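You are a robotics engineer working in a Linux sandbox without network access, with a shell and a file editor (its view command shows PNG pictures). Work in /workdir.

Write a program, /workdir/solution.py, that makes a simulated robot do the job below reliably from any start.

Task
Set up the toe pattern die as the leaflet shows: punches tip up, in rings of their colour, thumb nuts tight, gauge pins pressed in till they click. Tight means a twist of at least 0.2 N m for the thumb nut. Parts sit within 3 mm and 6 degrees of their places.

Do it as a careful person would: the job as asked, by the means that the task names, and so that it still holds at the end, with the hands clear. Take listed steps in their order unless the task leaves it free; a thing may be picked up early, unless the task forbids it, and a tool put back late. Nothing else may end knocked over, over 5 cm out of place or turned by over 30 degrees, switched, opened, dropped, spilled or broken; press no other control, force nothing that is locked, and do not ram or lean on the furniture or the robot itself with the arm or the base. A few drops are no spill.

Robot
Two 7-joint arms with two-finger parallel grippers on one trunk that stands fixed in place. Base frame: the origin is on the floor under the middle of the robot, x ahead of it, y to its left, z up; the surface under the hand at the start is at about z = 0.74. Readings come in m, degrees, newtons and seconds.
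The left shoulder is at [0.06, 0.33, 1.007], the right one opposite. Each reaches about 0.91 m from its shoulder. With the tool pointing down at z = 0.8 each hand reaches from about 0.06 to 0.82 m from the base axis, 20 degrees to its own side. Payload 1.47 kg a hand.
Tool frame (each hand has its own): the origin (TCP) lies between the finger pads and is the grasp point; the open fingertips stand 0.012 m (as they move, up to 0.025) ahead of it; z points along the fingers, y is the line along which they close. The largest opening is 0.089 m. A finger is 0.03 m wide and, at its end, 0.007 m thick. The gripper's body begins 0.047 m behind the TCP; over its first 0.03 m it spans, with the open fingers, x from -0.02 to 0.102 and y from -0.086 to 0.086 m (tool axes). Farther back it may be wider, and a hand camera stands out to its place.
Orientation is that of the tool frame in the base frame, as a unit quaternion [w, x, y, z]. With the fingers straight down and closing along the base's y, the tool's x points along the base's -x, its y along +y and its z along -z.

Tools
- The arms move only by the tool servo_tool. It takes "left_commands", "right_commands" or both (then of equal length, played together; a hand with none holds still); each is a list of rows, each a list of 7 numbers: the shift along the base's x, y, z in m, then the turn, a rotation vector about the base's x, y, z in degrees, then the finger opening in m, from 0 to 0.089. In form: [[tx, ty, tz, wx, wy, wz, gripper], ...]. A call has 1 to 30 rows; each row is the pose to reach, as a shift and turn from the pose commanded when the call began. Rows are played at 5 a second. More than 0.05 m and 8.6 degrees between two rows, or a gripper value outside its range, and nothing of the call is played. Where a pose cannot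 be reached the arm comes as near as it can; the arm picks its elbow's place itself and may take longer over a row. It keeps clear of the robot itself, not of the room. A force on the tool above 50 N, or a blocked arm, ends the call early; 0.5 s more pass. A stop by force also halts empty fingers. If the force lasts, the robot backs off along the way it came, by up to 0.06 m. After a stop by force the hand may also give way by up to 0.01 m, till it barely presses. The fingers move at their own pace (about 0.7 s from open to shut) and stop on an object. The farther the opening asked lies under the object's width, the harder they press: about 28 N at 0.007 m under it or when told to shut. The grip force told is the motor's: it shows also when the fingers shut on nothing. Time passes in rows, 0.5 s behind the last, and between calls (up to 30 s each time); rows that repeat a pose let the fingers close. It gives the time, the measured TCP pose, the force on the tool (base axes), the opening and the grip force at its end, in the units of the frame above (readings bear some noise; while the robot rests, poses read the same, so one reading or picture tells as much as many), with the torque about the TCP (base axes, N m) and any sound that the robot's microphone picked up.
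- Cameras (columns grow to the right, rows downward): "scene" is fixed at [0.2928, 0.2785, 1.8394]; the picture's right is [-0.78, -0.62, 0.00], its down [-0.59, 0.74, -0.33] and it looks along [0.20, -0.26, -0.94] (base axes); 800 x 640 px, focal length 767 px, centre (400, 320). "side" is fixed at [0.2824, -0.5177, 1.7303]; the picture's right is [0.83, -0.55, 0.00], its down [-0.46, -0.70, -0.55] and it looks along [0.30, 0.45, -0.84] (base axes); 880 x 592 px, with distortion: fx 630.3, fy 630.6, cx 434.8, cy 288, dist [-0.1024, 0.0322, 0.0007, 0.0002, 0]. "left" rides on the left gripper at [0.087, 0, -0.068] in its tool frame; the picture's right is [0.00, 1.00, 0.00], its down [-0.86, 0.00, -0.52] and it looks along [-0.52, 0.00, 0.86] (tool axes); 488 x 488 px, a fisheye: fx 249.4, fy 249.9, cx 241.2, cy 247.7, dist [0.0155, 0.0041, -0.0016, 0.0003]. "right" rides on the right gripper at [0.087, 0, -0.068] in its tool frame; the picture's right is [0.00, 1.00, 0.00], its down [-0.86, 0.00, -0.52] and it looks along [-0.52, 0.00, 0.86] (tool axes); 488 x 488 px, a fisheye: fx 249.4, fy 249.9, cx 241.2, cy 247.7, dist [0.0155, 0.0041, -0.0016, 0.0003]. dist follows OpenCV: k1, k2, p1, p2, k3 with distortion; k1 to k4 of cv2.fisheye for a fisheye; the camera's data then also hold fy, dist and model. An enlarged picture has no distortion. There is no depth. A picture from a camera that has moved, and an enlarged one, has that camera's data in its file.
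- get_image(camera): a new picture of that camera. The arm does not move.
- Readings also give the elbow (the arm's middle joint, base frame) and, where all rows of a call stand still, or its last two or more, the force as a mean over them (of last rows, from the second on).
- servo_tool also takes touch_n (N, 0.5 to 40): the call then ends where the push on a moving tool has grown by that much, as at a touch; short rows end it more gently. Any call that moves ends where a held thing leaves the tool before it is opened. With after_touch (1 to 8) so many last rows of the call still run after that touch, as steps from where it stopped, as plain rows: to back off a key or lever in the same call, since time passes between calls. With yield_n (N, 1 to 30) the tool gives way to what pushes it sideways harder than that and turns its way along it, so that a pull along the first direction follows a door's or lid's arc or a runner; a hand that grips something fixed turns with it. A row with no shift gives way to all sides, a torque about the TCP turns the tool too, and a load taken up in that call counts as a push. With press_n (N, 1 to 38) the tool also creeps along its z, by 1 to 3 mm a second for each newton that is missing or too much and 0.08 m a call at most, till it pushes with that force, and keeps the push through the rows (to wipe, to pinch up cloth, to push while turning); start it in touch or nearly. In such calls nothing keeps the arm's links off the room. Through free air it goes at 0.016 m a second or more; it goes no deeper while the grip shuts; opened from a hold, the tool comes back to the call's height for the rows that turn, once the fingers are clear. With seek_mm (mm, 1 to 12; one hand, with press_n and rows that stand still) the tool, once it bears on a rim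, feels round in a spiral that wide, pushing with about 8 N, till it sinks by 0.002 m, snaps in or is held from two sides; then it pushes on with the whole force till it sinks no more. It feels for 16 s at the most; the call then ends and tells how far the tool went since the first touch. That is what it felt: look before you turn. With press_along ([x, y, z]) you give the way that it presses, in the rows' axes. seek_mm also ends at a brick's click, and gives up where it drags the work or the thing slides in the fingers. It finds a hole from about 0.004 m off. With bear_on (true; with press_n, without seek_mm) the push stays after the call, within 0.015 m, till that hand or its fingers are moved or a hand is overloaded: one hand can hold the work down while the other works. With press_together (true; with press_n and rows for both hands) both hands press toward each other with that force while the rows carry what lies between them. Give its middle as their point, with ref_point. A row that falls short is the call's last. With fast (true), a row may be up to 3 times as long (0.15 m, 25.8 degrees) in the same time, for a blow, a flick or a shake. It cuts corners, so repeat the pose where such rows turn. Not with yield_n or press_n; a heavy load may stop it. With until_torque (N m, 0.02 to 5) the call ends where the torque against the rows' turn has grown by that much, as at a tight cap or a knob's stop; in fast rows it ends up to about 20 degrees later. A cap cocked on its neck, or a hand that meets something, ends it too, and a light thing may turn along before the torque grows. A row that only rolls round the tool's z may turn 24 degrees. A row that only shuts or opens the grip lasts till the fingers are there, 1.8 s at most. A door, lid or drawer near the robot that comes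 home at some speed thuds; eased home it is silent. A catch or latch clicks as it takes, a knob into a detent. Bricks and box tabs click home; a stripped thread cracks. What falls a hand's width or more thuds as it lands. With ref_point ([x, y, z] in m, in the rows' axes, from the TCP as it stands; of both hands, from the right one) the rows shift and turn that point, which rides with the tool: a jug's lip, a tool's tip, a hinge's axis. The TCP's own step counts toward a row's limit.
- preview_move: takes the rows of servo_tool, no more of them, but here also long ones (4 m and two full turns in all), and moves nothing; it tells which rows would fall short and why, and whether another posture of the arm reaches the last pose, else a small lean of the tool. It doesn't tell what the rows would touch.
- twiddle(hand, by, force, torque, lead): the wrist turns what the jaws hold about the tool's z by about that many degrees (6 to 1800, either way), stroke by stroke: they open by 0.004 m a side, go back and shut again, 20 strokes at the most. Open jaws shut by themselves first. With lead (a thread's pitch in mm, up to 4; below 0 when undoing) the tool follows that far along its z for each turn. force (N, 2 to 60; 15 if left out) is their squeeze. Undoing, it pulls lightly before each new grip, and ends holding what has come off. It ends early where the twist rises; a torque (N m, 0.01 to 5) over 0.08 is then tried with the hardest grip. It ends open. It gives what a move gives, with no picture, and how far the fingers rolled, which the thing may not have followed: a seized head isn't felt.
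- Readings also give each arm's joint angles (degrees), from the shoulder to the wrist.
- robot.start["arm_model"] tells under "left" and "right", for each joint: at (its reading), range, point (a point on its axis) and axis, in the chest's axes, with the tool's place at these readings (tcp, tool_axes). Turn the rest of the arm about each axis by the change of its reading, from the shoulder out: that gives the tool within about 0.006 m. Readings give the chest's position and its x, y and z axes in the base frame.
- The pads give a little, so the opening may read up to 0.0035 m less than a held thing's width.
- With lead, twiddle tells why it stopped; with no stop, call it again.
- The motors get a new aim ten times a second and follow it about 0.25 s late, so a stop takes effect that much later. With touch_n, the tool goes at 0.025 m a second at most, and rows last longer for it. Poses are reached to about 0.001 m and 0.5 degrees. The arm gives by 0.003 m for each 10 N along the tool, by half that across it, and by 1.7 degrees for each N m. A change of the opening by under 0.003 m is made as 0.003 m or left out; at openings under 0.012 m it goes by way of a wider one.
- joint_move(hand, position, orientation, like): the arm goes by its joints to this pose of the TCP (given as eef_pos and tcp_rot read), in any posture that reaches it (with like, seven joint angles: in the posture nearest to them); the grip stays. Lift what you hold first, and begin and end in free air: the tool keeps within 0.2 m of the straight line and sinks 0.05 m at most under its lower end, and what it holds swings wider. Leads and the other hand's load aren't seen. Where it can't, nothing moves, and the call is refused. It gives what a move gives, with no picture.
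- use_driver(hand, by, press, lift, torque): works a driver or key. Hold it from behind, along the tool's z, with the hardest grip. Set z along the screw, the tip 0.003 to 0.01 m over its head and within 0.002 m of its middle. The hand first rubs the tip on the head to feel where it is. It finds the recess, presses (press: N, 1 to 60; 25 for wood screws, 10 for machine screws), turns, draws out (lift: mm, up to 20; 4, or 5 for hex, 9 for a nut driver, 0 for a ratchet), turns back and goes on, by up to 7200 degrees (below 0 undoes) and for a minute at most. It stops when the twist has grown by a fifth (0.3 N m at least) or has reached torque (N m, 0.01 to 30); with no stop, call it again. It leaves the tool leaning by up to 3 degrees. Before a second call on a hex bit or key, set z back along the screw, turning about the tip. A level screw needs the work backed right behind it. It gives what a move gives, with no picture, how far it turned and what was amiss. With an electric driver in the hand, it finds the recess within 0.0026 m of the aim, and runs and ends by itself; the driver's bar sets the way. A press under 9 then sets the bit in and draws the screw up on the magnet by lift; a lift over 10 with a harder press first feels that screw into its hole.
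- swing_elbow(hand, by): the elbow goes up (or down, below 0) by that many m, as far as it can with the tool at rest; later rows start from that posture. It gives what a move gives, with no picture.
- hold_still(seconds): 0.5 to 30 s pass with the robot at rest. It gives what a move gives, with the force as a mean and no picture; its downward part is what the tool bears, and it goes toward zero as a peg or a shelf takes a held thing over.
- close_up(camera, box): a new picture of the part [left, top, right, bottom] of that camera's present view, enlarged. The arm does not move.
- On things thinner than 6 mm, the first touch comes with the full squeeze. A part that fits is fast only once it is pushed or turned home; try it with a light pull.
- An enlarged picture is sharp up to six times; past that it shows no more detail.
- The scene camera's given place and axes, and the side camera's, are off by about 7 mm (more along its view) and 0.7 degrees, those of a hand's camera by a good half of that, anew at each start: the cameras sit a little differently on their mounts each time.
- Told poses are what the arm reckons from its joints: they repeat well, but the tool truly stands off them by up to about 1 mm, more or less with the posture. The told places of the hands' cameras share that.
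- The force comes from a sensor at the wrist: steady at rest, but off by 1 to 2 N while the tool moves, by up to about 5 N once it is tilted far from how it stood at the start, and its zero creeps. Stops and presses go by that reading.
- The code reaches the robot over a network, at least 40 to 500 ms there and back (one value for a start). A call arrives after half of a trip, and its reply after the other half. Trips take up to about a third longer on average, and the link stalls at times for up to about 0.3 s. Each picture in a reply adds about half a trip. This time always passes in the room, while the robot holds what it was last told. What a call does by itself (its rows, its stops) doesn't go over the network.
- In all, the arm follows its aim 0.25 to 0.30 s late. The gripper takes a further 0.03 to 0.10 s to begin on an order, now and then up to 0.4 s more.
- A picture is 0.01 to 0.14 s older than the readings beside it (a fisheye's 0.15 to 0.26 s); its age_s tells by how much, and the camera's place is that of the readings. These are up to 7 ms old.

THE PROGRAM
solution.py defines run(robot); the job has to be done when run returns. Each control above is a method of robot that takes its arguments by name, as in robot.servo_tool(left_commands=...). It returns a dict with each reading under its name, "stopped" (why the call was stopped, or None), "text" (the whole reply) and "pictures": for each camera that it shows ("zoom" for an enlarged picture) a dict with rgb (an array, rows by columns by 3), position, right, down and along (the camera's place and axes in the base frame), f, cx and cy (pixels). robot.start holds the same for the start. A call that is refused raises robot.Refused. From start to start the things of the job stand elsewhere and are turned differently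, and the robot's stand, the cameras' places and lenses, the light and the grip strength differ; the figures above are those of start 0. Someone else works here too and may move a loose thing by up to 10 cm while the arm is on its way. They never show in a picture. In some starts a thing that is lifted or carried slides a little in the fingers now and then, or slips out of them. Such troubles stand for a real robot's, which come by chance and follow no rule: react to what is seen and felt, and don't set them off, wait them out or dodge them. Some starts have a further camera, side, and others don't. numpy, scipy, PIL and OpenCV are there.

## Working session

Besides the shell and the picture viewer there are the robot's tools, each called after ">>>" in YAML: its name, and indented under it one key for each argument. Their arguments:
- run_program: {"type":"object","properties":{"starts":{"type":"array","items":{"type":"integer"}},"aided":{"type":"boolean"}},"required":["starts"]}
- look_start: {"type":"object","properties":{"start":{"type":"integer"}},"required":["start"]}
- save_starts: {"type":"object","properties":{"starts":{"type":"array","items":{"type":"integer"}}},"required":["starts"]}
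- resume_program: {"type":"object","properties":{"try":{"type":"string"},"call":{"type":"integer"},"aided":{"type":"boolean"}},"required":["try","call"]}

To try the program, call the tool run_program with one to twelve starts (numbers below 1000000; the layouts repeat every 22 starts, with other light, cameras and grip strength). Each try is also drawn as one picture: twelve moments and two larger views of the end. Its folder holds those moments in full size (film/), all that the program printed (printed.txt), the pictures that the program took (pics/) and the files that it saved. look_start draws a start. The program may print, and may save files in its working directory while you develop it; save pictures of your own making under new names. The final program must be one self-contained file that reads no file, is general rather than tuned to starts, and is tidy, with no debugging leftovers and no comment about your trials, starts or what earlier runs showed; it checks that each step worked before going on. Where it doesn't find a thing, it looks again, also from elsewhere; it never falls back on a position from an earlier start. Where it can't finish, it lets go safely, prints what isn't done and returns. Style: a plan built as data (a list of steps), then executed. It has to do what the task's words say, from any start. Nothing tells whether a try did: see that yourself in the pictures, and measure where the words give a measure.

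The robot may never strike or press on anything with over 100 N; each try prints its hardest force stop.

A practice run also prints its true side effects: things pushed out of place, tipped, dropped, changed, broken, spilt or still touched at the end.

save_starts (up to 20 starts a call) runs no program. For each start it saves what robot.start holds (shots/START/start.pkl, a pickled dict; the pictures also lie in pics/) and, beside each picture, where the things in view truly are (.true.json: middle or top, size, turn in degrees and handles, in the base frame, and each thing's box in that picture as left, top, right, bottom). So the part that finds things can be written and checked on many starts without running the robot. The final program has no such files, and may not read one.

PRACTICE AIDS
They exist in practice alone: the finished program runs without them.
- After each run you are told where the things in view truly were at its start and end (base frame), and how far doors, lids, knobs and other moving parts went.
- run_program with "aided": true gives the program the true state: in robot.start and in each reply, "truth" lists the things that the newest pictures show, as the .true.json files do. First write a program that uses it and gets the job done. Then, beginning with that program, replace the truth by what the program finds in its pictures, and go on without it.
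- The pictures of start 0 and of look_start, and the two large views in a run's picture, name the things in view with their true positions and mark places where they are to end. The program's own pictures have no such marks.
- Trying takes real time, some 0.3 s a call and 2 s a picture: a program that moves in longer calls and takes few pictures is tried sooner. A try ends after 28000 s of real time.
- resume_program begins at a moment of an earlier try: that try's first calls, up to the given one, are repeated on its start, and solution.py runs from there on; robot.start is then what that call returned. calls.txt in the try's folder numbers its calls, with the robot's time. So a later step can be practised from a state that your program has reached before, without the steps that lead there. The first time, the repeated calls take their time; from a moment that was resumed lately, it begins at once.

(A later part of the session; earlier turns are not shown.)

```bash
cd /workdir; wc -l src/*.py; cat src/p1_geometry.py src/p3_arm.py
```

```text
    57 src/base0.py
     1 src/cfg.py
    81 src/dev.py
    77 src/devrun.py
   273 src/p1_geometry.py
   323 src/p2_vision.py
   256 src/p3_arm.py
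   263 src/p4_bench.py
    77 src/p4_search.py
   230 src/p5_planner.py
   398 src/p6_job.py
    19 src/p7_main.py
    11 src/probe1.py
  2066 total
"""Sets up the toe pattern die as its leaflet shows.

Lengths are in millimetres and angles in degrees; poses are 4 x 4 matrices in the base frame.
Every thing has its origin in the middle of its underside, with z up.
"""
import re
from collections import namedtuple
from contextlib import suppress
from functools import cached_property, lru_cache
from itertools import cycle, product

import cv2
import numpy as np
from scipy.ndimage import maximum_filter1d
from scipy.optimize import least_squares
from scipy.spatial.transform import Rotation


# ---------------------------------------------------------------- poses

def rigid(rotation, position):
    pose = np.eye(4)
    pose[:3, :3], pose[:3, 3] = rotation, position
    return pose


def at(x=0.0, y=0.0, z=0.0, yaw=0.0):
    c, s = np.cos(np.radians(yaw)), np.sin(np.radians(yaw))
    return rigid([[c, -s, 0], [s, c, 0], [0, 0, 1]], (x, y, z))


def motion(step):
    """The pose made of a shift step[:3] and a rotation vector step[3:]."""
    return rigid(cv2.Rodrigues(np.radians(np.asarray(step[3:], float)))[0], step[:3])


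def inverse(pose):
    return rigid(pose[:3, :3].T, -pose[:3, :3].T @ pose[:3, 3])


def apply(pose, points):
    return np.asarray(points, float) @ pose[:3, :3].T + pose[:3, 3]


def shifted(pose, shift):
    return rigid(pose[:3, :3], pose[:3, 3] + shift)


def raised(pose, height):
    return shifted(pose, (0, 0, height))


def yaw_of(pose):
    """How far a thing is turned on the bench. Things that lie tilted are kept with their y axis level."""
    return np.degrees(np.arctan2(-pose[..., 0, 1], pose[..., 1, 1]))


def heading_of(tool):
    return wrapped(yaw_of(tool) + 180)


def tilt_of(pose):
    return np.degrees(np.arccos(np.clip(pose[..., 2, 2], -1, 1)))


def wrapped(angle):
    return (angle + 180) % 360 - 180


def apart(a, b):
    """The level distance between two poses."""
    return np.hypot(*(a[:2, 3] - b[:2, 3]))


def tipped(tilt):
    return motion((0, 0, 0, 0, tilt, 0))


UPRIGHT, LYING, FLIPPED = 0, 90, 180


def stance_of(pose):
    return 90 * round(tilt_of(pose) / 90)


def tool_pose(position, heading, lean=0.0, roll=0.0):
    """Heading is the bearing of the hand's camera; lean swings the fingers toward that side."""
    return at(*position, heading) @ tipped(-lean) @ motion((0, 0, 0, 180 + roll, 0, 0))


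def attitude_of(tool):
    """Heading, lean and roll of a tool pose."""
    return Rotation.from_matrix(tool[:3, :3] * (1, -1, -1)).as_euler("ZYX", degrees=True) * (1, -1, 1)


# ---------------------------------------------------------------- shapes

def circle(x, y, z, radius, count=24):
    """Points and tangents of a level circle."""
    angle = (np.arange(count) + 0.5) * 2 * np.pi / count
    out = np.column_stack([np.cos(angle), np.sin(angle), np.zeros(count)])
    return (x, y, z) + radius * out, np.cross((0, 0, 1), out)


def line(start, end, count):
    along = np.subtract(end, start, dtype=float)
    return np.linspace(start, end, count), np.tile(along / np.linalg.norm(along), (count, 1))


def joined(curves):
    return np.vstack([c[0] for c in curves]), np.vstack([c[1] for c in curves])


def box_distance(points, low, high):
    outside = np.maximum(low - points, points - high)
    return np.linalg.norm(np.maximum(outside, 0), axis=-1) + np.minimum(outside.max(-1), 0)


class Slab:
    """A flat box, long along its y, with circles (x, y, radius) on its top. Dim sides merge with its shadow."""

    def __init__(self, width, length, height, circles=(), dim_sides=False):
        self.width, self.length, self.height, self.circles = width, length, height, circles
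        self.dim_sides = dim_sides
        self.low = np.array([-width / 2, -length / 2, 0])
        self.high = np.array([width / 2, length / 2, height])
        self.bearings = np.array(list(product(np.linspace(5 - width / 2, width / 2 - 5, 5),
                                              np.linspace(5 - length / 2, length / 2 - 5, 17), [0])))

    def outline(self, eye):
        """Points and tangents of the edges that show from eye."""
        curves = [circle(x, y, self.height, radius, 16) for x, y, radius in self.circles]
        for axis, side in product((0, 1), (-1, 1)):
            ends = np.zeros((2, 3))
            ends[:, axis] = side * self.high[axis]
            ends[:, 1 - axis] = 8 - self.high[1 - axis], self.high[1 - axis] - 8
            count, tall = 20 + int(self.high[1 - axis] / 5), self.height > 10
            side_shows = side * eye[axis] > self.high[axis] and not self.dim_sides
            if side_shows:
                curves.append(line(*ends, count // 4 if tall else count))
            if tall or not side_shows:
                curves.append(line(*(ends + (0, 0, self.height)), count))
        return joined(curves)

    def distance(self, points):
        return box_distance(points, self.low, self.high)


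class Turned:
    """A round thing with a profile of corners (z, radius) from its foot up, and circles (z, radius) on its ends."""

    def __init__(self, profile, circles):
        self.height, self.radius = np.max(profile, axis=0)
        self.corners, self.circles = np.array([(0, 0), *profile, (self.height, 0)], float), circles
        self.sides = np.diff(self.corners, axis=0)
        self.width, self.waist = 2 * self.radius, [z for z, radius in profile if radius == self.radius]
        self.low = np.array([-self.radius, -self.radius, 0])
        self.high = np.array([self.radius, self.radius, self.height])
        along = np.linspace(2, self.height - 2, 12)
        self.bearings = np.array([(0, 0, 0), (0, 0, self.height), *zip(np.interp(along, *self.corners.T), 0 * along, along)])

    def outline(self, eye):
        """Points and tangents of the edges that show from eye."""
        away = max(np.hypot(eye[0], eye[1]), 1e-6)
        toward = np.array([eye[0], eye[1], 0]) / away
        across = np.cross((0, 0, 1), toward)
        curves = [circle(0, 0, z, radius, 32) for z, radius in self.circles
                  if (eye[2] > self.height if z else eye[2] < 0)]
        for (z, radius), below, above in zip(self.corners[1:], self.sides, self.sides[1:]):
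            points, tangents = circle(0, 0, z, radius, 32)
            out = away * (points @ toward) / radius - radius
            facing = [rise * out > flare * (eye[2] - z) for rise, flare in (below, above)]
            curves.append((points[facing[0] != facing[1]], tangents[facing[0] != facing[1]]))
            rise, flare = above
            k = (radius + (eye[2] - z) * flare / rise) / away if rise > 1.5 else 1
            for side in (-1, 1) if abs(k) < 1 else ():
                out = k * toward + side * np.sqrt(1 - k * k) * across
                curves.append(line(radius * out + (0, 0, z), (radius + flare) * out + (0, 0, z + rise), 3 + int(rise / 2)))
        points, tangents = joined(curves)
        way = eye - points
        way /= np.linalg.norm(way, axis=1, keepdims=True)
        shown = self.distance(points[:, None] + np.arange(1, 25)[:, None] * way[:, None]).min(1) > -0.4
        return points[shown], tangents[shown]

    def distance(self, points):
        away, z = np.hypot(points[..., 0], points[..., 1]), points[..., 2]
        offsets = np.stack([z, away], -1)[..., None, :] - self.corners[:-1]
        along = np.clip((offsets * self.sides).sum(-1) / (self.sides ** 2).sum(-1), 0, 1)
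        distance = np.linalg.norm(offsets - along[..., None] * self.sides, axis=-1).min(-1)
        return np.where(away < np.interp(z, *self.corners.T), -distance, distance)


class Stand:
    """The leaflet on its tent-shaped stand; the origin is the middle of its front foot."""

    low, high = np.array([0, -210, 0]), np.array([290, 210, 262])

    def outline(self, _):
        corners = [(0, -210, 0), (0, 210, 0), (145, 210, 262), (145, -210, 262)]
        return joined([line(corners[k - 1], corners[k], 50) for k in range(4)])

    def distance(self, points):
        x, y, z = points.T
        return np.maximum(0.875 * (abs(x - 145) - 145) + 0.484 * z, abs(y) - 210)


def punch_shape(tip):
    return Turned([(0, 3.3), (0.8, 4), (33, 4), (38, tip), (40, tip)], [(40, tip), (40, tip - 0.45)])


# ---------------------------------------------------------------- the parts and the plan

TABLE = 740.0
PITCH = 1.25
TWIST, TIGHT = 0.32, 0.22
STUDS = [(0, 82), (0, -82)]
GAUGE_HOLES = [(55, 45), (55, -45)]
RINGS = {"large punch": [(0, 0)],
         "medium punch": [(19, 0), (-19, 0), (0, 38), (0, -38)],
         "small punch": [(0, 57), (0, -57), (14, 20), (14, -20), (-14, 20), (-14, -20)]}
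PATTERN = [place for places in RINGS.values() for place in places]
SLOTS = list(product((-40, 0, 40), (-80, -40, 0, 40, 80)))
SLOT_FLOOR = 5.0
STUD_LINE = at(-7.5, 0, 20)

SHAPES = {
    "die": Slab(135, 250, 20, [(x - 7.5, y, 4.1) for x, y in GAUGE_HOLES]),
    "stud": Turned([(0, 5), (43, 5), (43, 4), (56, 4), (57, 3)], [(57, 3)]),
    "lug": Slab(28, 26, 12),
    "rack": Slab(240, 170, 6.5),
    "rail": Slab(240, 14, 20),
    "block": Slab(120, 200, 18, dim_sides=True),
    "leaflet": Stand(),
    "backing plate": Slab(56, 196, 4, [(x, y, 5.5) for x, y in STUDS]),
    "punch holder": Slab(56, 196, 18, [(x, y, 5.5) for x, y in STUDS]
                         + [(x, y, radius) for x, y in PATTERN for radius in (4.3, 7.35)]),
    "stripper plate": Slab(56, 196, 6, [(x, y, 5.5) for x, y in STUDS] + [(x, y, 4.8) for x, y in PATTERN]),
    "large punch": punch_shape(3.42),
    "medium punch": punch_shape(2.45),
    "small punch": punch_shape(1.5),
    "spring": Turned([(0, 10.5), (16, 10.5)], [(16, 10.5), (16, 5.6), (0, 10.5), (0, 5.6)]),
    "thumb nut": Turned([(0, 9), (7.8, 9), (7.8, 14.3), (15.8, 14.3), (18, 13.7)],
                        [(18, 13.7), (18, 4.3), (0, 9), (0, 4.3)]),
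    "gauge pin": Turned([(0, 3.7), (0.4, 4), (39.5, 4), (39.5, 7), (61, 7), (63, 5.5)], [(63, 5.5)]),
}
PLATES = {"stripper plate": "red", "backing plate": "dark", "punch holder": "light"}
STANDING_IN_BLOCK = (*RINGS, "gauge pin")
LYING_LOOSE = ("spring", "thumb nut")

# bite: how far below its top the fingertips take a part; guide: the thing that its place is measured from;
# the heights of its foot over the die: seat at the end, rest when let down, drop at most when let go,
# mouth where it starts to go in; push: the force with which it is pushed in before it is let go.
Handling = namedtuple("Handling", "bite guide seat rest drop mouth push", defaults=[0])
HANDLING = {
    "backing plate": Handling(8, "die", 0, 0, 9, 57),
    "punch holder": Handling(15, "die", 4, 4, 10, 57),
    **{kind: Handling(17, "punch holder", 4, 4, 15, 22) for kind in RINGS},
    "spring": Handling(12, "die", 22, 22, 38, 57),
    "stripper plate": Handling(11, "die", 38, 38, 40, 57),
    "thumb nut": Handling(11, "die", 44, 52, 52, 57),
    "gauge pin": Handling(18, "die", -12.5, -12.5, -5, 0, push=19),
}

Step = namedtuple("Step", "kind place finish", defaults=[None])
PLAN = [
    Step("backing plate", (0, 0)),
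    Step("punch holder", (0, 0)),
    *[Step(kind, place) for kind, places in RINGS.items() for place in places],
    *[Step("spring", place) for place in STUDS],
    Step("stripper plate", (0, 0)),
    *[Step("thumb nut", place, "screw_tight") for place in STUDS],
    *[Step("gauge pin", place, "press_home") for place in GAUGE_HOLES],
]

# ---------------------------------------------------------------- the arms

class Setback(Exception):
    """Something went wrong that a new attempt may mend."""


class Impasse(Exception):
    """The job cannot go on."""


def pose_of(aim):
    return tool_pose(aim[:3], *aim[3:])


class Linkage:
    """An arm's joints, to foresee where its elbow goes: the arm follows a path with the least joint motion."""

    def __init__(self, start, side):
        model = start["arm_model"][side]
        self.chest = rigid(np.transpose(start["chest axes"]), 1000 * np.array(start["chest position"]))
        self.points, self.rest = 1000 * np.array(model["point"]), np.array(model["at"])
        self.axes = np.array(model["axis"]) / np.linalg.norm(model["axis"], axis=1, keepdims=True)
        self.tool = rigid(np.transpose(model["tool_axes"]), 1000 * np.array(model["tcp"]))

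    def place(self, joints):
        """The joints' points and axes, and the tool's pose."""
        link, points, axes = self.chest, [], []
        for point, axis, angle in zip(self.points, self.axes, joints - self.rest):
            points.append(apply(link, point))
            axes.append(link[:3, :3] @ axis)
            link = link @ at(*point) @ motion(np.r_[0, 0, 0, axis * angle]) @ at(*-point)
        return np.array(points), np.array(axes), link @ self.tool

    def follow(self, joints, goal, swing=0.0):
        """The joints with the tool brought to a nearby goal, and the elbow swung round by about swing."""
        for turn in (swing, 0):
            points, axes, tool = self.place(joints)
            slopes = np.hstack([np.cross(axes, tool[:3, 3] - points) / 300, axes]).T
            error = np.r_[(goal[:3, 3] - tool[:3, 3]) / 300, cv2.Rodrigues(goal[:3, :3] @ tool[:3, :3].T)[0].ravel()]
            step = slopes.T @ np.linalg.solve(slopes @ slopes.T + 1e-4 * np.eye(6), error)
            free = np.linalg.svd(slopes)[2][-1]
            joints = joints + np.degrees(step) + turn * np.sign(np.linalg.det([*slopes, free])) * free
        return joints

    def swings(self, joints, pose):
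        """Ways to other postures that hold the tool at the pose, each as a list of postures a short swing apart."""
        for swing in (-12, 12):
            way = [joints]
            for _ in range(7):
                way.append(self.follow(self.follow(way[-1], pose, swing), pose, swing))
                if (abs(way[-1]) > 170).any():
                    break
                yield way[1:]

    def excess(self, joints, poses, wall):
        """How far, on the way through the poses, the elbow's housing passes the wall or a joint its easy range."""
        worst = -np.inf
        for pose in poses:
            joints = self.follow(joints, pose)
            points, axes, _ = self.place(joints)
            worst = max(worst, points[3, 1] + 65 * abs(axes[3, 1]) + 62 - wall, *(abs(joints[[0, 2]]) - 80) / 2)
        return worst


class Arm:
    """One arm with its gripper and camera. Its aim is the commanded (x, y, z, heading, lean, roll)."""

    def __init__(self, robot, side):
        self.robot, self.side = robot, side
        self.outward = 1 if side == "left" else -1
        self.shoulder = np.array([60, 330 * self.outward, 1007])
        self.linkage = Linkage(robot.start, side)
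        self.heard = ""
        self.read(robot.start)
        self.take_aim()
        self.opening = self.gap
        self.lens = robot.start["pictures"][side]
        self.mount = inverse(self.pose) @ View(self.lens).told
        self.correction = np.eye(4)
        self.load, self.hold = None, None

    def read(self, reply):
        w, x, y, z = reply[self.side + "_tcp_rot"]
        self.pose = rigid(Rotation.from_quat([x, y, z, w]).as_matrix(), 1000 * np.array(reply[self.side + "_eef_pos"]))
        self.gap = 1000 * reply[self.side + "_finger_gap"]
        self.joints = np.array(reply[self.side + "_joint angles"])
        self.force = np.array(reply[self.side + "_wrist_force"])
        self.stopped = reply.get("stopped") or ("out of reach" if "out of reach" in reply.get("text", "") else "")
        self.heard += str(reply.get("heard") or "")

    # ---- where it can go

    @property
    def aimed(self):
        return pose_of(self.aim)

    def take_aim(self):
        """Takes the measured pose for the commanded one, till readings at rest in free air tell better."""
        self.aim = self.coordinates(self.pose, self.bearing(self.pose) + self.outward * self.joints[6])
        self.readings = 0

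    def bearing(self, pose):
        return np.degrees(np.arctan2(pose[..., 1, 3] - self.shoulder[1], pose[..., 0, 3] - self.shoulder[0]))

    def coordinates(self, tool, near=None):
        """A tool pose as an aim, with the heading wound so that the wrist stays within its range."""
        near = self.bearing(tool) if near is None else near
        heading, lean, roll = attitude_of(tool)
        return np.r_[tool[:3, 3], near + wrapped(heading - near), lean, roll]

    def winding(self, tool):
        return abs(wrapped(heading_of(tool) - self.bearing(tool)))

    def spare_reach(self, tool, lift=0.0):
        axis = tool[..., :3, 2]
        wrist = tool[..., :3, 3] + (0, 0, lift) - 246.8 * axis - self.shoulder
        along = (wrist * axis).sum(-1)
        return 641 - np.hypot(along, np.linalg.norm(np.cross(wrist, axis), axis=-1) - 76)

    def drawn_in(self, tool):
        """The tool pose, brought toward the shoulder till it is well within reach."""
        inward = np.r_[self.shoulder[:2] - tool[:2, 3], 0]
        for share in np.arange(0, 0.5, 0.004):
            if self.spare_reach(shifted(tool, share * inward)) > 2:
                break
        return shifted(tool, share * inward)

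    def course(self, poses, stride):
        """Aims at most stride apart that lead from the present aim through the poses."""
        aims = [self.aim]
        for pose in poses:
            goal = self.coordinates(pose)
            change = goal - aims[-1]
            count = max(np.linalg.norm(change[:3]) / stride, abs(change[3:]).sum() / 8, 1)
            aims += list(np.linspace(aims[-1], goal, int(np.ceil(count - 1e-6)) + 1)[1:])
        return aims[1:]

    def route(self, poses, stride):
        """The poses of a course, kept within reach."""
        return [self.drawn_in(pose_of(aim)) for aim in self.course(poses, stride)]

    # ---- moving

    def play(self, aims, **options):
        """Runs through the aims in one call. Tells whether it got there; only what options ask for may stop it."""
        start, back = self.aim, self.aimed[:3, :3].T
        rows = [[*(aim[:3] - start[:3]) / 1000,
                 *Rotation.from_matrix(pose_of(aim)[:3, :3] @ back).as_rotvec(degrees=True),
                 min(self.opening, 89) / 1000] for aim in aims]
        self.read(self.robot.servo_tool(**{self.side + "_commands": np.array(rows).tolist()}, **options))
        self.aim, way = aims[-1], aims[-1] - start
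        touched = "touch_n" in options and "as was asked" in self.stopped
        if touched:
            self.aim = start + way * ((self.pose[:3, 3] - start[:3]) @ way[:3]) / (way[:3] @ way[:3] + 1e-9)
        elif self.stopped:
            self.take_aim()
        if self.load and self.gap < 0.4 * self.load.shape.width:
            thing, self.load = self.load, None
            thing.pose = self.pose @ self.hold
            raise Setback(f"the {thing.kind} slipped out of the fingers")
        if self.stopped and not touched:
            raise Setback(f"the {self.side} arm was stopped: {self.stopped}")
        return not touched

    def move(self, *poses, opening=None, stride=40, rest=2):
        """Goes through the poses in free air."""
        self.opening = self.opening if opening is None else opening
        aims = self.course(poses, stride)
        aims += aims[-1:] * rest
        while aims:
            count = 30 if np.ptp([aim[3] for aim in [self.aim] + aims[:30]]) < 140 else 20
            self.play(aims[:count])
            aims = aims[count:]
        if rest:
            error = self.coordinates(self.pose, self.aim[3]) - self.aim
            if self.readings and np.linalg.norm(error[:3]) > 6:
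                self.take_aim()
                raise Setback(f"the {self.side} arm fell short of its aim")
            self.readings += 1
            self.aim = self.aim + error / min(self.readings, 6)

    def feel(self, pose, force, stride=2.5):
        """Goes straight to the pose, or till it touches with that force. Tells whether it got there."""
        aims = self.course([pose], max(stride, np.linalg.norm(pose[:3, 3] - self.aim[:3]) / 28))
        return self.play(aims + aims[-1:], touch_n=force)

    def push(self, point, goal, force):
        """Pushes a point (in the tool's frame) down to the goal, with that force at most. Tells whether it clicked.

        The arm yields sideways under load, so each step steers back.
        """
        self.heard, unloaded = "", self.force[2]
        for _ in range(45):
            x, y, z = goal - apply(self.pose, point)
            if self.heard or z > 0 or self.force[2] - unloaded > force:
                break
            self.play([self.aim + (x, y, -2, 0, 0, 0)] * 2)
        clicked = "snap" in self.heard or "click" in self.heard
        self.move(self.pose, rest=0)
        return clicked

    def grip(self, opening):
        self.opening = opening
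        self.play([self.aim] * 3)

    def screw(self, degrees, torque):
        """Turns a nut by strokes. Gives the twist at which that ended: the torque, what the grip bore, or none."""
        self.read(self.robot.twiddle(hand=self.side, by=degrees, torque=torque, lead=np.copysign(PITCH, degrees).item()))
        self.take_aim()
        self.opening = self.gap
        borne = re.search(r"at about ([\d.]+) N m", self.stopped)
        return torque if "rose to the torque" in self.stopped else float(borne[1]) if borne else 0.0

    def take_posture(self, pose, joints):
        x, y, z, w = Rotation.from_matrix(pose[:3, :3]).as_quat().tolist()
        self.read(self.robot.joint_move(hand=self.side, position=(pose[:3, 3] / 1000).tolist(),
                                        orientation=[w, x, y, z], like=joints.tolist()))
        self.aim = self.coordinates(pose, self.aim[3])

    def mind_posture(self, route, wall):
        """Swings the elbow first where the route would wind the arm up or take it to the wall."""
        excess, here = self.linkage.excess(self.joints, route, wall), self.drawn_in(raised(self.aimed, 15))
        if excess < 0:
            return
        rated = [(self.linkage.excess(way[-1], route, wall) + len(way), way) for way in self.linkage.swings(self.joints, here)]
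        for joints in min([(excess - 3, [])] + rated, key=lambda pair: pair[0])[1]:
            self.take_posture(here, joints)

    def unlock_elbow(self):
        """Bends an elbow that has come straight, which moves of the tool alone cannot do."""
        if self.joints[3] < 20:
            self.take_posture(self.drawn_in(raised(self.pose, 40)), self.joints + (0, -20, 0, 45, 0, -20, 0))

    # ---- looking

    @property
    def eye(self):
        return self.pose @ self.mount @ self.correction

    def screens(self):
        return [(self.pose, low - 0.5, high + 0.5) for low, high in hand_boxes(self.gap)[:-3]]

    def look(self):
        """A whole picture from the hand's camera."""
        return View(self.robot.get_image(camera=self.side)["pictures"][self.side], self.correction, self.screens())

    def zoom(self, shape, pose, margin):
        """An enlarged picture of where a shape at that pose would show."""
        corners = apply(pose, box_points(shape.low - margin, shape.high + margin, 40))
        whole = View(self.lens)
        pixels = whole.pixels(apply(inverse(self.eye), corners))
        low, high = np.clip(pixels.min(0), 30, whole.size - 70), np.clip(pixels.max(0), 70, whole.size - 30)
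        grow = np.maximum(40 - (high - low), 0) / 2
        reply = self.robot.close_up(camera=self.side, box=[int(v) for v in (*(low - grow), *(high + grow))])
        return View(reply["pictures"]["zoom"], self.correction, self.screens())
```

```bash
cd /workdir; cat src/p2_vision.py
```

```text
# ---------------------------------------------------------------- the hand's shape

def finger_length(gap):
    """How far the fingertips stand ahead of the TCP."""
    return np.interp(gap, (0, 8, 20, 40, 56, 70, 89), (24.4, 25.1, 25.5, 24.2, 22.2, 18.8, 12.4))


def hand_boxes(gap):
    """The gripper as boxes (low corner, high corner) in the tool frame; the last three are its camera and wrist."""
    tip, inner = finger_length(gap), gap / 2
    finger = [((-12, inner, tip - 3), (12, inner + 7, tip)),
              ((-15, inner, tip - 38), (15, inner + 7, tip - 3)),
              ((-6, inner + 7, tip - 38), (6, inner + 11, tip - 9)),
              ((-16, inner, tip - 52), (16, inner + 18, tip - 38)),
              ((-19, inner / 2, -77), (19, min(inner + 42, 86), tip - 52))]
    mirrored = [((a[0], -b[1], a[2]), (b[0], -a[1], b[2])) for a, b in finger]
    rest = [((-21, -55, -77), (21, 55, -47)), ((-39, -55, -160), (39, 55, -77)),
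            ((70, -17, -88), (104, 17, -50)), ((30, -10, -150), (100, 10, -88)),
            ((-48, -48, -300), (48, 48, -160))]
    return np.array(finger + mirrored + rest, float)


def box_points(low, high, spacing):
    """Points spread over a box's faces."""
    axes = [np.linspace(a, b, 2 + int((b - a) / spacing)) for a, b in zip(low, high)]
    grid = np.stack(np.meshgrid(*axes), -1).reshape(-1, 3)
    return grid[((grid == low) | (grid == high)).any(1)]


# ---------------------------------------------------------------- pictures

class View:
    """A picture with its camera. Screens are boxes (pose, low, high) that hide what lies behind them."""

    def __init__(self, picture, correction=np.eye(4), screens=()):
        self.picture, self.screens = picture, list(screens)
        self.rgb = picture["rgb"].astype(np.float32)
        u, _, v = np.linalg.svd(np.column_stack([picture[axis] for axis in ("right", "down", "along")]))
        self.told = rigid(u @ v, 1000 * np.asarray(picture["position"]))
        self.pose = self.told @ correction
        self.size = np.array(self.rgb.shape[1::-1])

    def pixels(self, local):
        """Array coordinates of points given in the camera's frame."""
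        lens = self.picture
        x, y, z = np.moveaxis(local, -1, 0)
        if lens.get("model") == "fisheye":
            r = np.hypot(x, y) + 1e-9
            angle = np.arctan2(r, z)
            scale = angle * np.polyval([*lens["dist"][::-1], 1], angle ** 2) / r
            u, v = x * scale, y * scale
        else:
            u, v = x / np.maximum(z, 1), y / np.maximum(z, 1)
            if "dist" in lens:
                k1, k2, p1, p2, k3 = lens["dist"]
                r2 = np.minimum(u * u + v * v, 1.5)
                scale = np.polyval([k3, k2, k1, 1], r2)
                u, v = (u * scale + 2 * p1 * u * v + p2 * (r2 + 2 * u * u),
                        v * scale + 2 * p2 * u * v + p1 * (r2 + 2 * v * v))
        return np.stack([u * lens["f"] + lens["cx"], v * lens.get("fy", lens["f"]) + lens["cy"]], -1) - 0.5

    def project(self, points):
        return self.pixels(apply(inverse(self.pose), points))

    def pixel_size(self, point):
        return np.linalg.norm(point - self.pose[:3, 3]) / self.picture["f"]

    def sees(self, points):
        pixels = self.project(points)
        seen = ((pixels > 3) & (pixels < self.size - 4)).all(-1)
        if self.picture.get("model") == "fisheye":
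            seen &= np.linalg.norm(pixels - self.size / 2, axis=-1) < self.size.min() / 2
        for pose, low, high in self.screens:
            eye = apply(inverse(pose), self.pose[:3, 3])
            way = apply(inverse(pose), points) - eye + 1e-9
            a, b = (low - eye) / way, (high - eye) / way
            enter, leave = np.minimum(a, b).max(-1), np.maximum(a, b).min(-1)
            seen &= ~((enter < leave) & (enter > 0) & (enter < 0.995))
        return seen

    def colours(self, points):
        return sample(self.rgb, self.project(points))

    def trace(self, points, tangents):
        """Where a curve lies in the picture, and its normals there."""
        pixels = self.project(points)
        along = self.project(points + 0.05 * tangents) - pixels
        along /= np.linalg.norm(along, axis=1, keepdims=True) + 1e-12
        return pixels, along[:, ::-1] * (-1, 1)

    def edges(self, pixels, normals, reach):
        """The offset of the strongest edge within reach along each normal; NaN where there is none."""
        steps = np.arange(-reach - 2.5, reach + 2.75, 0.5)
        across = pixels[:, None] + steps[:, None] * normals[:, None]
        sideways = (normals[:, ::-1] * (-1, 1))[:, None]
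        profile = sum(sample(self.rgb, across + k * sideways) for k in (-1, 0, 1)) / 3
        slope = np.linalg.norm(cv2.filter2D(profile, -1, np.array([[-1, -3, -4, 0, 4, 3, 1]]) / 13), axis=-1)
        row, peak = np.arange(len(pixels)), slope[:, 5:-5].argmax(1) + 5
        a, b, c = (slope[row, peak + k] for k in (-1, 0, 1))
        offset = steps[peak] + 0.25 * (a - c) / np.minimum(a - 2 * b + c, -1e-6)
        return np.where((b >= a) & (b >= c) & (b > 2.5), offset, np.nan)

    @cached_property
    def grain(self):
        """The picture's structure tensor, which tells for any direction how clearly an edge runs in it."""
        smooth = cv2.GaussianBlur(np.sqrt(self.rgb + 8), None, 0.8)
        du, dv = (cv2.Sobel(smooth, -1, *axis) / 8 for axis in ((1, 0), (0, 1)))
        tensor = np.dstack([(a * b).sum(-1) for a, b in ((du, du), (du, dv), (dv, dv))])
        return cv2.GaussianBlur(tensor / (tensor[..., :1] + tensor[..., 2:] + 0.01), None, 1.0)


def sample(image, pixels):
    flat = np.asarray(pixels, np.float32).reshape(-1, 2)
    grid = np.pad(flat, ((0, -len(flat) % 1024), (0, 0))).reshape(-1, 1024, 2)
    values = cv2.remap(image, grid, None, cv2.INTER_LINEAR, borderMode=cv2.BORDER_REPLICATE)
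    return values.reshape(-1, *image.shape[2:])[:len(flat)].reshape(*pixels.shape[:-1], *image.shape[2:])


def shown_outline(view, shape, pose):
    """The part of a shape's outline that the view shows, in the shape's own frame."""
    points, tangents = shape.outline(apply(inverse(pose), view.pose[:3, 3]))
    seen = view.sees(apply(pose, points))
    return points[seen], tangents[seen]


def alignment(grain, pixels, normals):
    """For each pixel, from 1 where an edge runs square to its normal to -1 where one runs along it."""
    u, v = normals.T
    return (sample(grain, pixels) * np.column_stack([u * u - v * v, 4 * u * v, v * v - u * u])).sum(-1)


def clarity(view, shape, pose):
    """How clearly edges run along the two less clear quarters of an outline. Grain and lettering give about 0."""
    points, tangents = shown_outline(view, shape, pose)
    if len(points) < 12:
        return 0.0
    pixels, normals = view.trace(apply(pose, points), tangents @ pose[:3, :3].T)
    scores, offsets = alignment(view.grain, pixels, normals), pixels - pixels.mean(0)
    quarters = (offsets @ np.linalg.svd(offsets, full_matrices=False)[2].T > 0) @ (1, 2)
    return np.mean(sorted(scores[quarters == k].mean() for k in set(quarters))[:2]) * min(len(points) / 50, 1)


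def pivot(shape, pose):
    """A level frame in the middle of a shape's top."""
    return at(*apply(pose, (0, 0, shape.high[2])), yaw_of(pose))


def nudged(shape, pose, step):
    """The pose of a shape moved by a step (as in motion) in the frame of its pivot."""
    return pivot(shape, pose) @ motion(step) @ inverse(pivot(shape, pose)) @ pose


def snap(views, shape, pose, spans):
    """Of a grid of steps within spans, the one that best lays the outline on edges, and its spacing in pixels."""
    top, pixel = pivot(shape, pose), views[0].pixel_size(pose[:3, 3])
    lever = np.radians(np.linalg.norm(shape.high))
    extent = np.array(spans, float) * (1, 1, 1, lever, lever, lever)
    spacing = 1.5 * pixel
    while np.prod(2 * np.ceil(extent / spacing) + 1) > 5000:
        spacing *= 1.15
    grid = np.array(list(product(*(np.linspace(-span, span, 2 * int(n) + 1)
                                   for span, n in zip(spans, np.ceil(extent / spacing))))))
    turns = Rotation.from_rotvec(grid[:, 3:], degrees=True).as_matrix().transpose(0, 2, 1)
    score, blur = -1e-9 * abs(grid).sum(1), max(1.0, 0.5 * spacing / pixel)
    for view in views:
        points, tangents = (a[::1 + len(a) // 200] for a in shown_outline(view, shape, pose))
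        if len(points) >= 12:
            pixels = view.project(apply(top, apply(inverse(top) @ pose, points) @ turns + grid[:, None, :3]))
            _, normals = view.trace(apply(pose, points), tangents @ pose[:3, :3].T)
            smooth = cv2.GaussianBlur(np.sqrt(view.rgb + 8), None, blur)
            slope = np.linalg.norm(sample(smooth, pixels + blur * normals) - sample(smooth, pixels - blur * normals), axis=-1)
            score += (slope / (slope + 0.8)).mean(1)
    return grid[score.argmax()], spacing / pixel


def misses(view, shape, guess, step, reach):
    """How far the view's edges lie off the outline at guess moved by step, and how the outline moves with the step."""
    pose = nudged(shape, guess, step)
    points, tangents = shown_outline(view, shape, pose)
    if len(points) < 12:
        return np.zeros((0, 7))
    pixels, normals = view.trace(apply(pose, points), tangents @ pose[:3, :3].T)
    slopes = [((view.project(apply(nudged(shape, guess, step + 0.01 * unit), points)) - pixels) * normals).sum(1) / 0.01
              for unit in np.eye(6)]
    return np.column_stack([np.nan_to_num(view.edges(pixels, normals, reach), nan=1e3), *slopes])


Fit = namedtuple("Fit", "pose support shown")


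def fit(views, shape, guess, doubts, *searches):
    """The pose near guess that lays the shape's outline on the edges in the views.

    Doubts are the likely errors of guess, and each search the spans within which the shape is first sought,
    both as steps. Support is the share of the outline in sight that lies on an edge, shown the count of its points.
    """
    step, spacing = np.zeros(6), 2.0
    for spans in searches:
        change, spacing = snap(views, shape, nudged(shape, guess, step), spans)
        step = step + change
    stiffness = (np.array(doubts, float) + 1e-3) ** -2
    pixel = views[0].pixel_size(guess[:3, 3])
    for reach in (max(3.0, 1.5 * spacing), max(2.0, 0.7 * spacing), 2.0, 1.5):
        rows = np.vstack([misses(view, shape, guess, step, reach) for view in views])
        if not len(rows):
            return Fit(guess, 0.0, 0)
        miss, slopes, change = rows[:, 0], rows[:, 1:], np.zeros(6)
        noise = len(rows) * (0.04 ** 2 + (0.012 / pixel) ** 2)
        for _ in range(10):
            weight = 1 / (1 + ((miss - slopes @ change) / max(0.35, reach / 5)) ** 2) / noise
            change = np.linalg.solve(slopes.T * weight @ slopes + np.diag(stiffness),
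                                     slopes.T * weight @ miss - stiffness * step)
        step = step + change
    return Fit(nudged(shape, guess, step), (abs(miss - slopes @ change) < 0.6 + 0.08 / pixel).mean(), len(rows))


def calibration(views, shape, guess):
    """How a hand's camera sits off its told place, and the pose of a slab on the bench that its views show.

    Also gives how many of the views bear them out.
    """
    corners = [(x, y, shape.height) for x in (-60, 60) for y in (-115, 0, 115)]
    likely = np.array([5, 5, 9, 0.6, 0.6, 0.6, 20, 20, 0.05, 0.1, 0.1, 1])

    def offsets(steps):
        points = apply(guess @ motion(steps[6:]), corners)
        return np.concatenate([(view.pixels(apply(inverse(view.told @ motion(steps[:6])), points)) - seen).ravel()
                               * 2 * support ** 6 for view, seen, support in sightings] + [steps / likely])

    steps = np.zeros(12)
    for span in (18, 6):
        sightings = []
        for view in views:
            view.pose = view.told @ motion(steps[:6])
            found = fit([view], shape, guess @ motion(steps[6:]), (10, 10, 5, 1, 1, 2),
                        (span, span, 0, 0, 0, 2), (span / 2, span / 2, span, 0, 0, 0))
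            sightings.append((view, view.project(apply(found.pose, corners)), found.support))
        steps = least_squares(offsets, steps).x
    return motion(steps[:6]), guess @ motion(steps[6:]), sum(support > 0.8 for _, _, support in sightings)


# ---------------------------------------------------------------- finding things on the bench

CELL = 2.0
BENCH = np.stack(np.meshgrid(np.arange(170, 1050, CELL), np.arange(-750, 700, CELL), indexing="ij"), -1)


def cell_of(points):
    """The rows and columns of the bench's cells under the points."""
    cells = np.clip(np.round((points[..., :2] - BENCH[0, 0]) / CELL), 0, np.array(BENCH.shape[:2]) - 1).astype(int)
    return cells[..., 0], cells[..., 1]


def ramp(value, low, high):
    return np.clip((value - low) / (high - low), 0, 1)


def hues(rgb):
    """How much each colour, given relative to the bench's grey, looks like each material."""
    r, g, b = np.moveaxis(rgb, -1, 0)
    total = r + g + b + 0.15
    warm, red, yellow = (r - b) / total, (r - g) / total, (np.minimum(r, g) - b) / total
    plain = 1 - ramp(rgb.max(-1) - rgb.min(-1), 0.15, 0.3)
    return {"blue": ramp(-warm, 0.08, 0.16) * ramp(total, 0.9, 1.3),
            "red": ramp(red, 0.2, 0.3) * (1 - ramp(yellow, 0.08, 0.14)),
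            "wood": ramp(warm, 0.06, 0.12) * (1 - ramp(red, 0.2, 0.3)) * (1 - ramp(yellow, 0.16, 0.22)),
            "yellow": ramp(yellow, 0.13, 0.2) * ramp(red, -0.05, 0.0),
            "green": ramp(-red, 0.1, 0.2) * ramp(g - b, 0.0, 0.1),
            "dark": (1 - ramp(total, 1.6, 2.4)) * plain,
            "light": ramp(total, 1.5, 4.5) * plain}


class TopView:
    """Whole pictures laid together onto the level plane at height z."""

    def __init__(self, views, z):
        points = np.dstack([BENCH, np.full(BENCH.shape[:2], z)])
        layers, weights = [], []
        for view in views:
            seen = view.sees(points[::2, ::2]).repeat(2, 0).repeat(2, 1)[:len(points), :points.shape[1]]
            rgb = view.colours(points)
            middle = seen & (BENCH[..., 0] < 750) & (abs(BENCH[..., 1]) < 500)
            layers.append(hues(rgb / (np.median(rgb[middle], axis=0) + 1) if middle.any() else rgb))
            weights.append(seen * (500 / np.linalg.norm(points - view.pose[:3, 3], axis=-1)) ** 6)
        total = sum(weights)
        self.hue = {name: sum(layer[name] * weight for layer, weight in zip(layers, weights)) / (total + 1e-9)
                    for name in layers[0]}
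        self.hue["light"][total == 0] = 0.5

    def slabs(self, shape, hue, z, allowed):
        """The likeliest poses for a slab of that hue whose middle lies in the allowed cells."""
        half = int((np.hypot(shape.width, shape.length) / 2 + 12) / CELL)
        cells = np.dstack([*np.mgrid[-half:half + 1, -half:half + 1] * CELL, np.zeros((2 * half + 1,) * 2)])
        yaws, scores = range(-90, 90, 5), []
        for yaw in yaws:
            local = apply(at(yaw=-yaw), cells)
            out = (abs(local[..., :2]) - shape.high[:2]).max(-1)
            holes = np.zeros(out.shape, bool)
            for x, y, radius in shape.circles:
                holes |= np.hypot(local[..., 0] - x, local[..., 1] - y) < min(radius, 5.5)
            face, around = (out < 0) & ~holes, (out > 2) & (out < 12)
            kernel = face / face.sum() - around / around.sum()
            if hue == "light":
                kernel = 0.5 * kernel + 2 * (face / face.sum() - holes / holes.sum())
            scores.append(cv2.filter2D(self.hue[hue].astype(np.float32), -1, kernel.astype(np.float32)))
        score, turn = np.max(scores, 0) * allowed, np.argmax(scores, 0)
        poses = []
        while len(poses) < 3 and score.max() > 0.25:
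            cell = np.unravel_index(score.argmax(), score.shape)
            poses.append(at(*BENCH[cell], z, yaws[turn[cell]]))
            score[np.linalg.norm(BENCH - BENCH[cell], axis=-1) < 30] = 0
        return poses

    def spots(self, hue, allowed):
        """The middles (x, y) of the small patches of that hue, the largest first."""
        mask = cv2.morphologyEx((self.hue[hue] > 0.4).astype(np.uint8), cv2.MORPH_CLOSE, np.ones((3, 3)))
        _, _, stats, middles = cv2.connectedComponentsWithStats(mask)
        found = [(area, BENCH[int(row + 0.5), int(column + 0.5)])
                 for (_, _, width, height, area), (column, row) in zip(stats[1:], middles[1:])
                 if area * CELL ** 2 > 60 and max(width, height) * CELL < 75 and allowed[int(row), int(column)]]
        return [place for _, place in sorted(found, key=lambda item: -item[0])]
```

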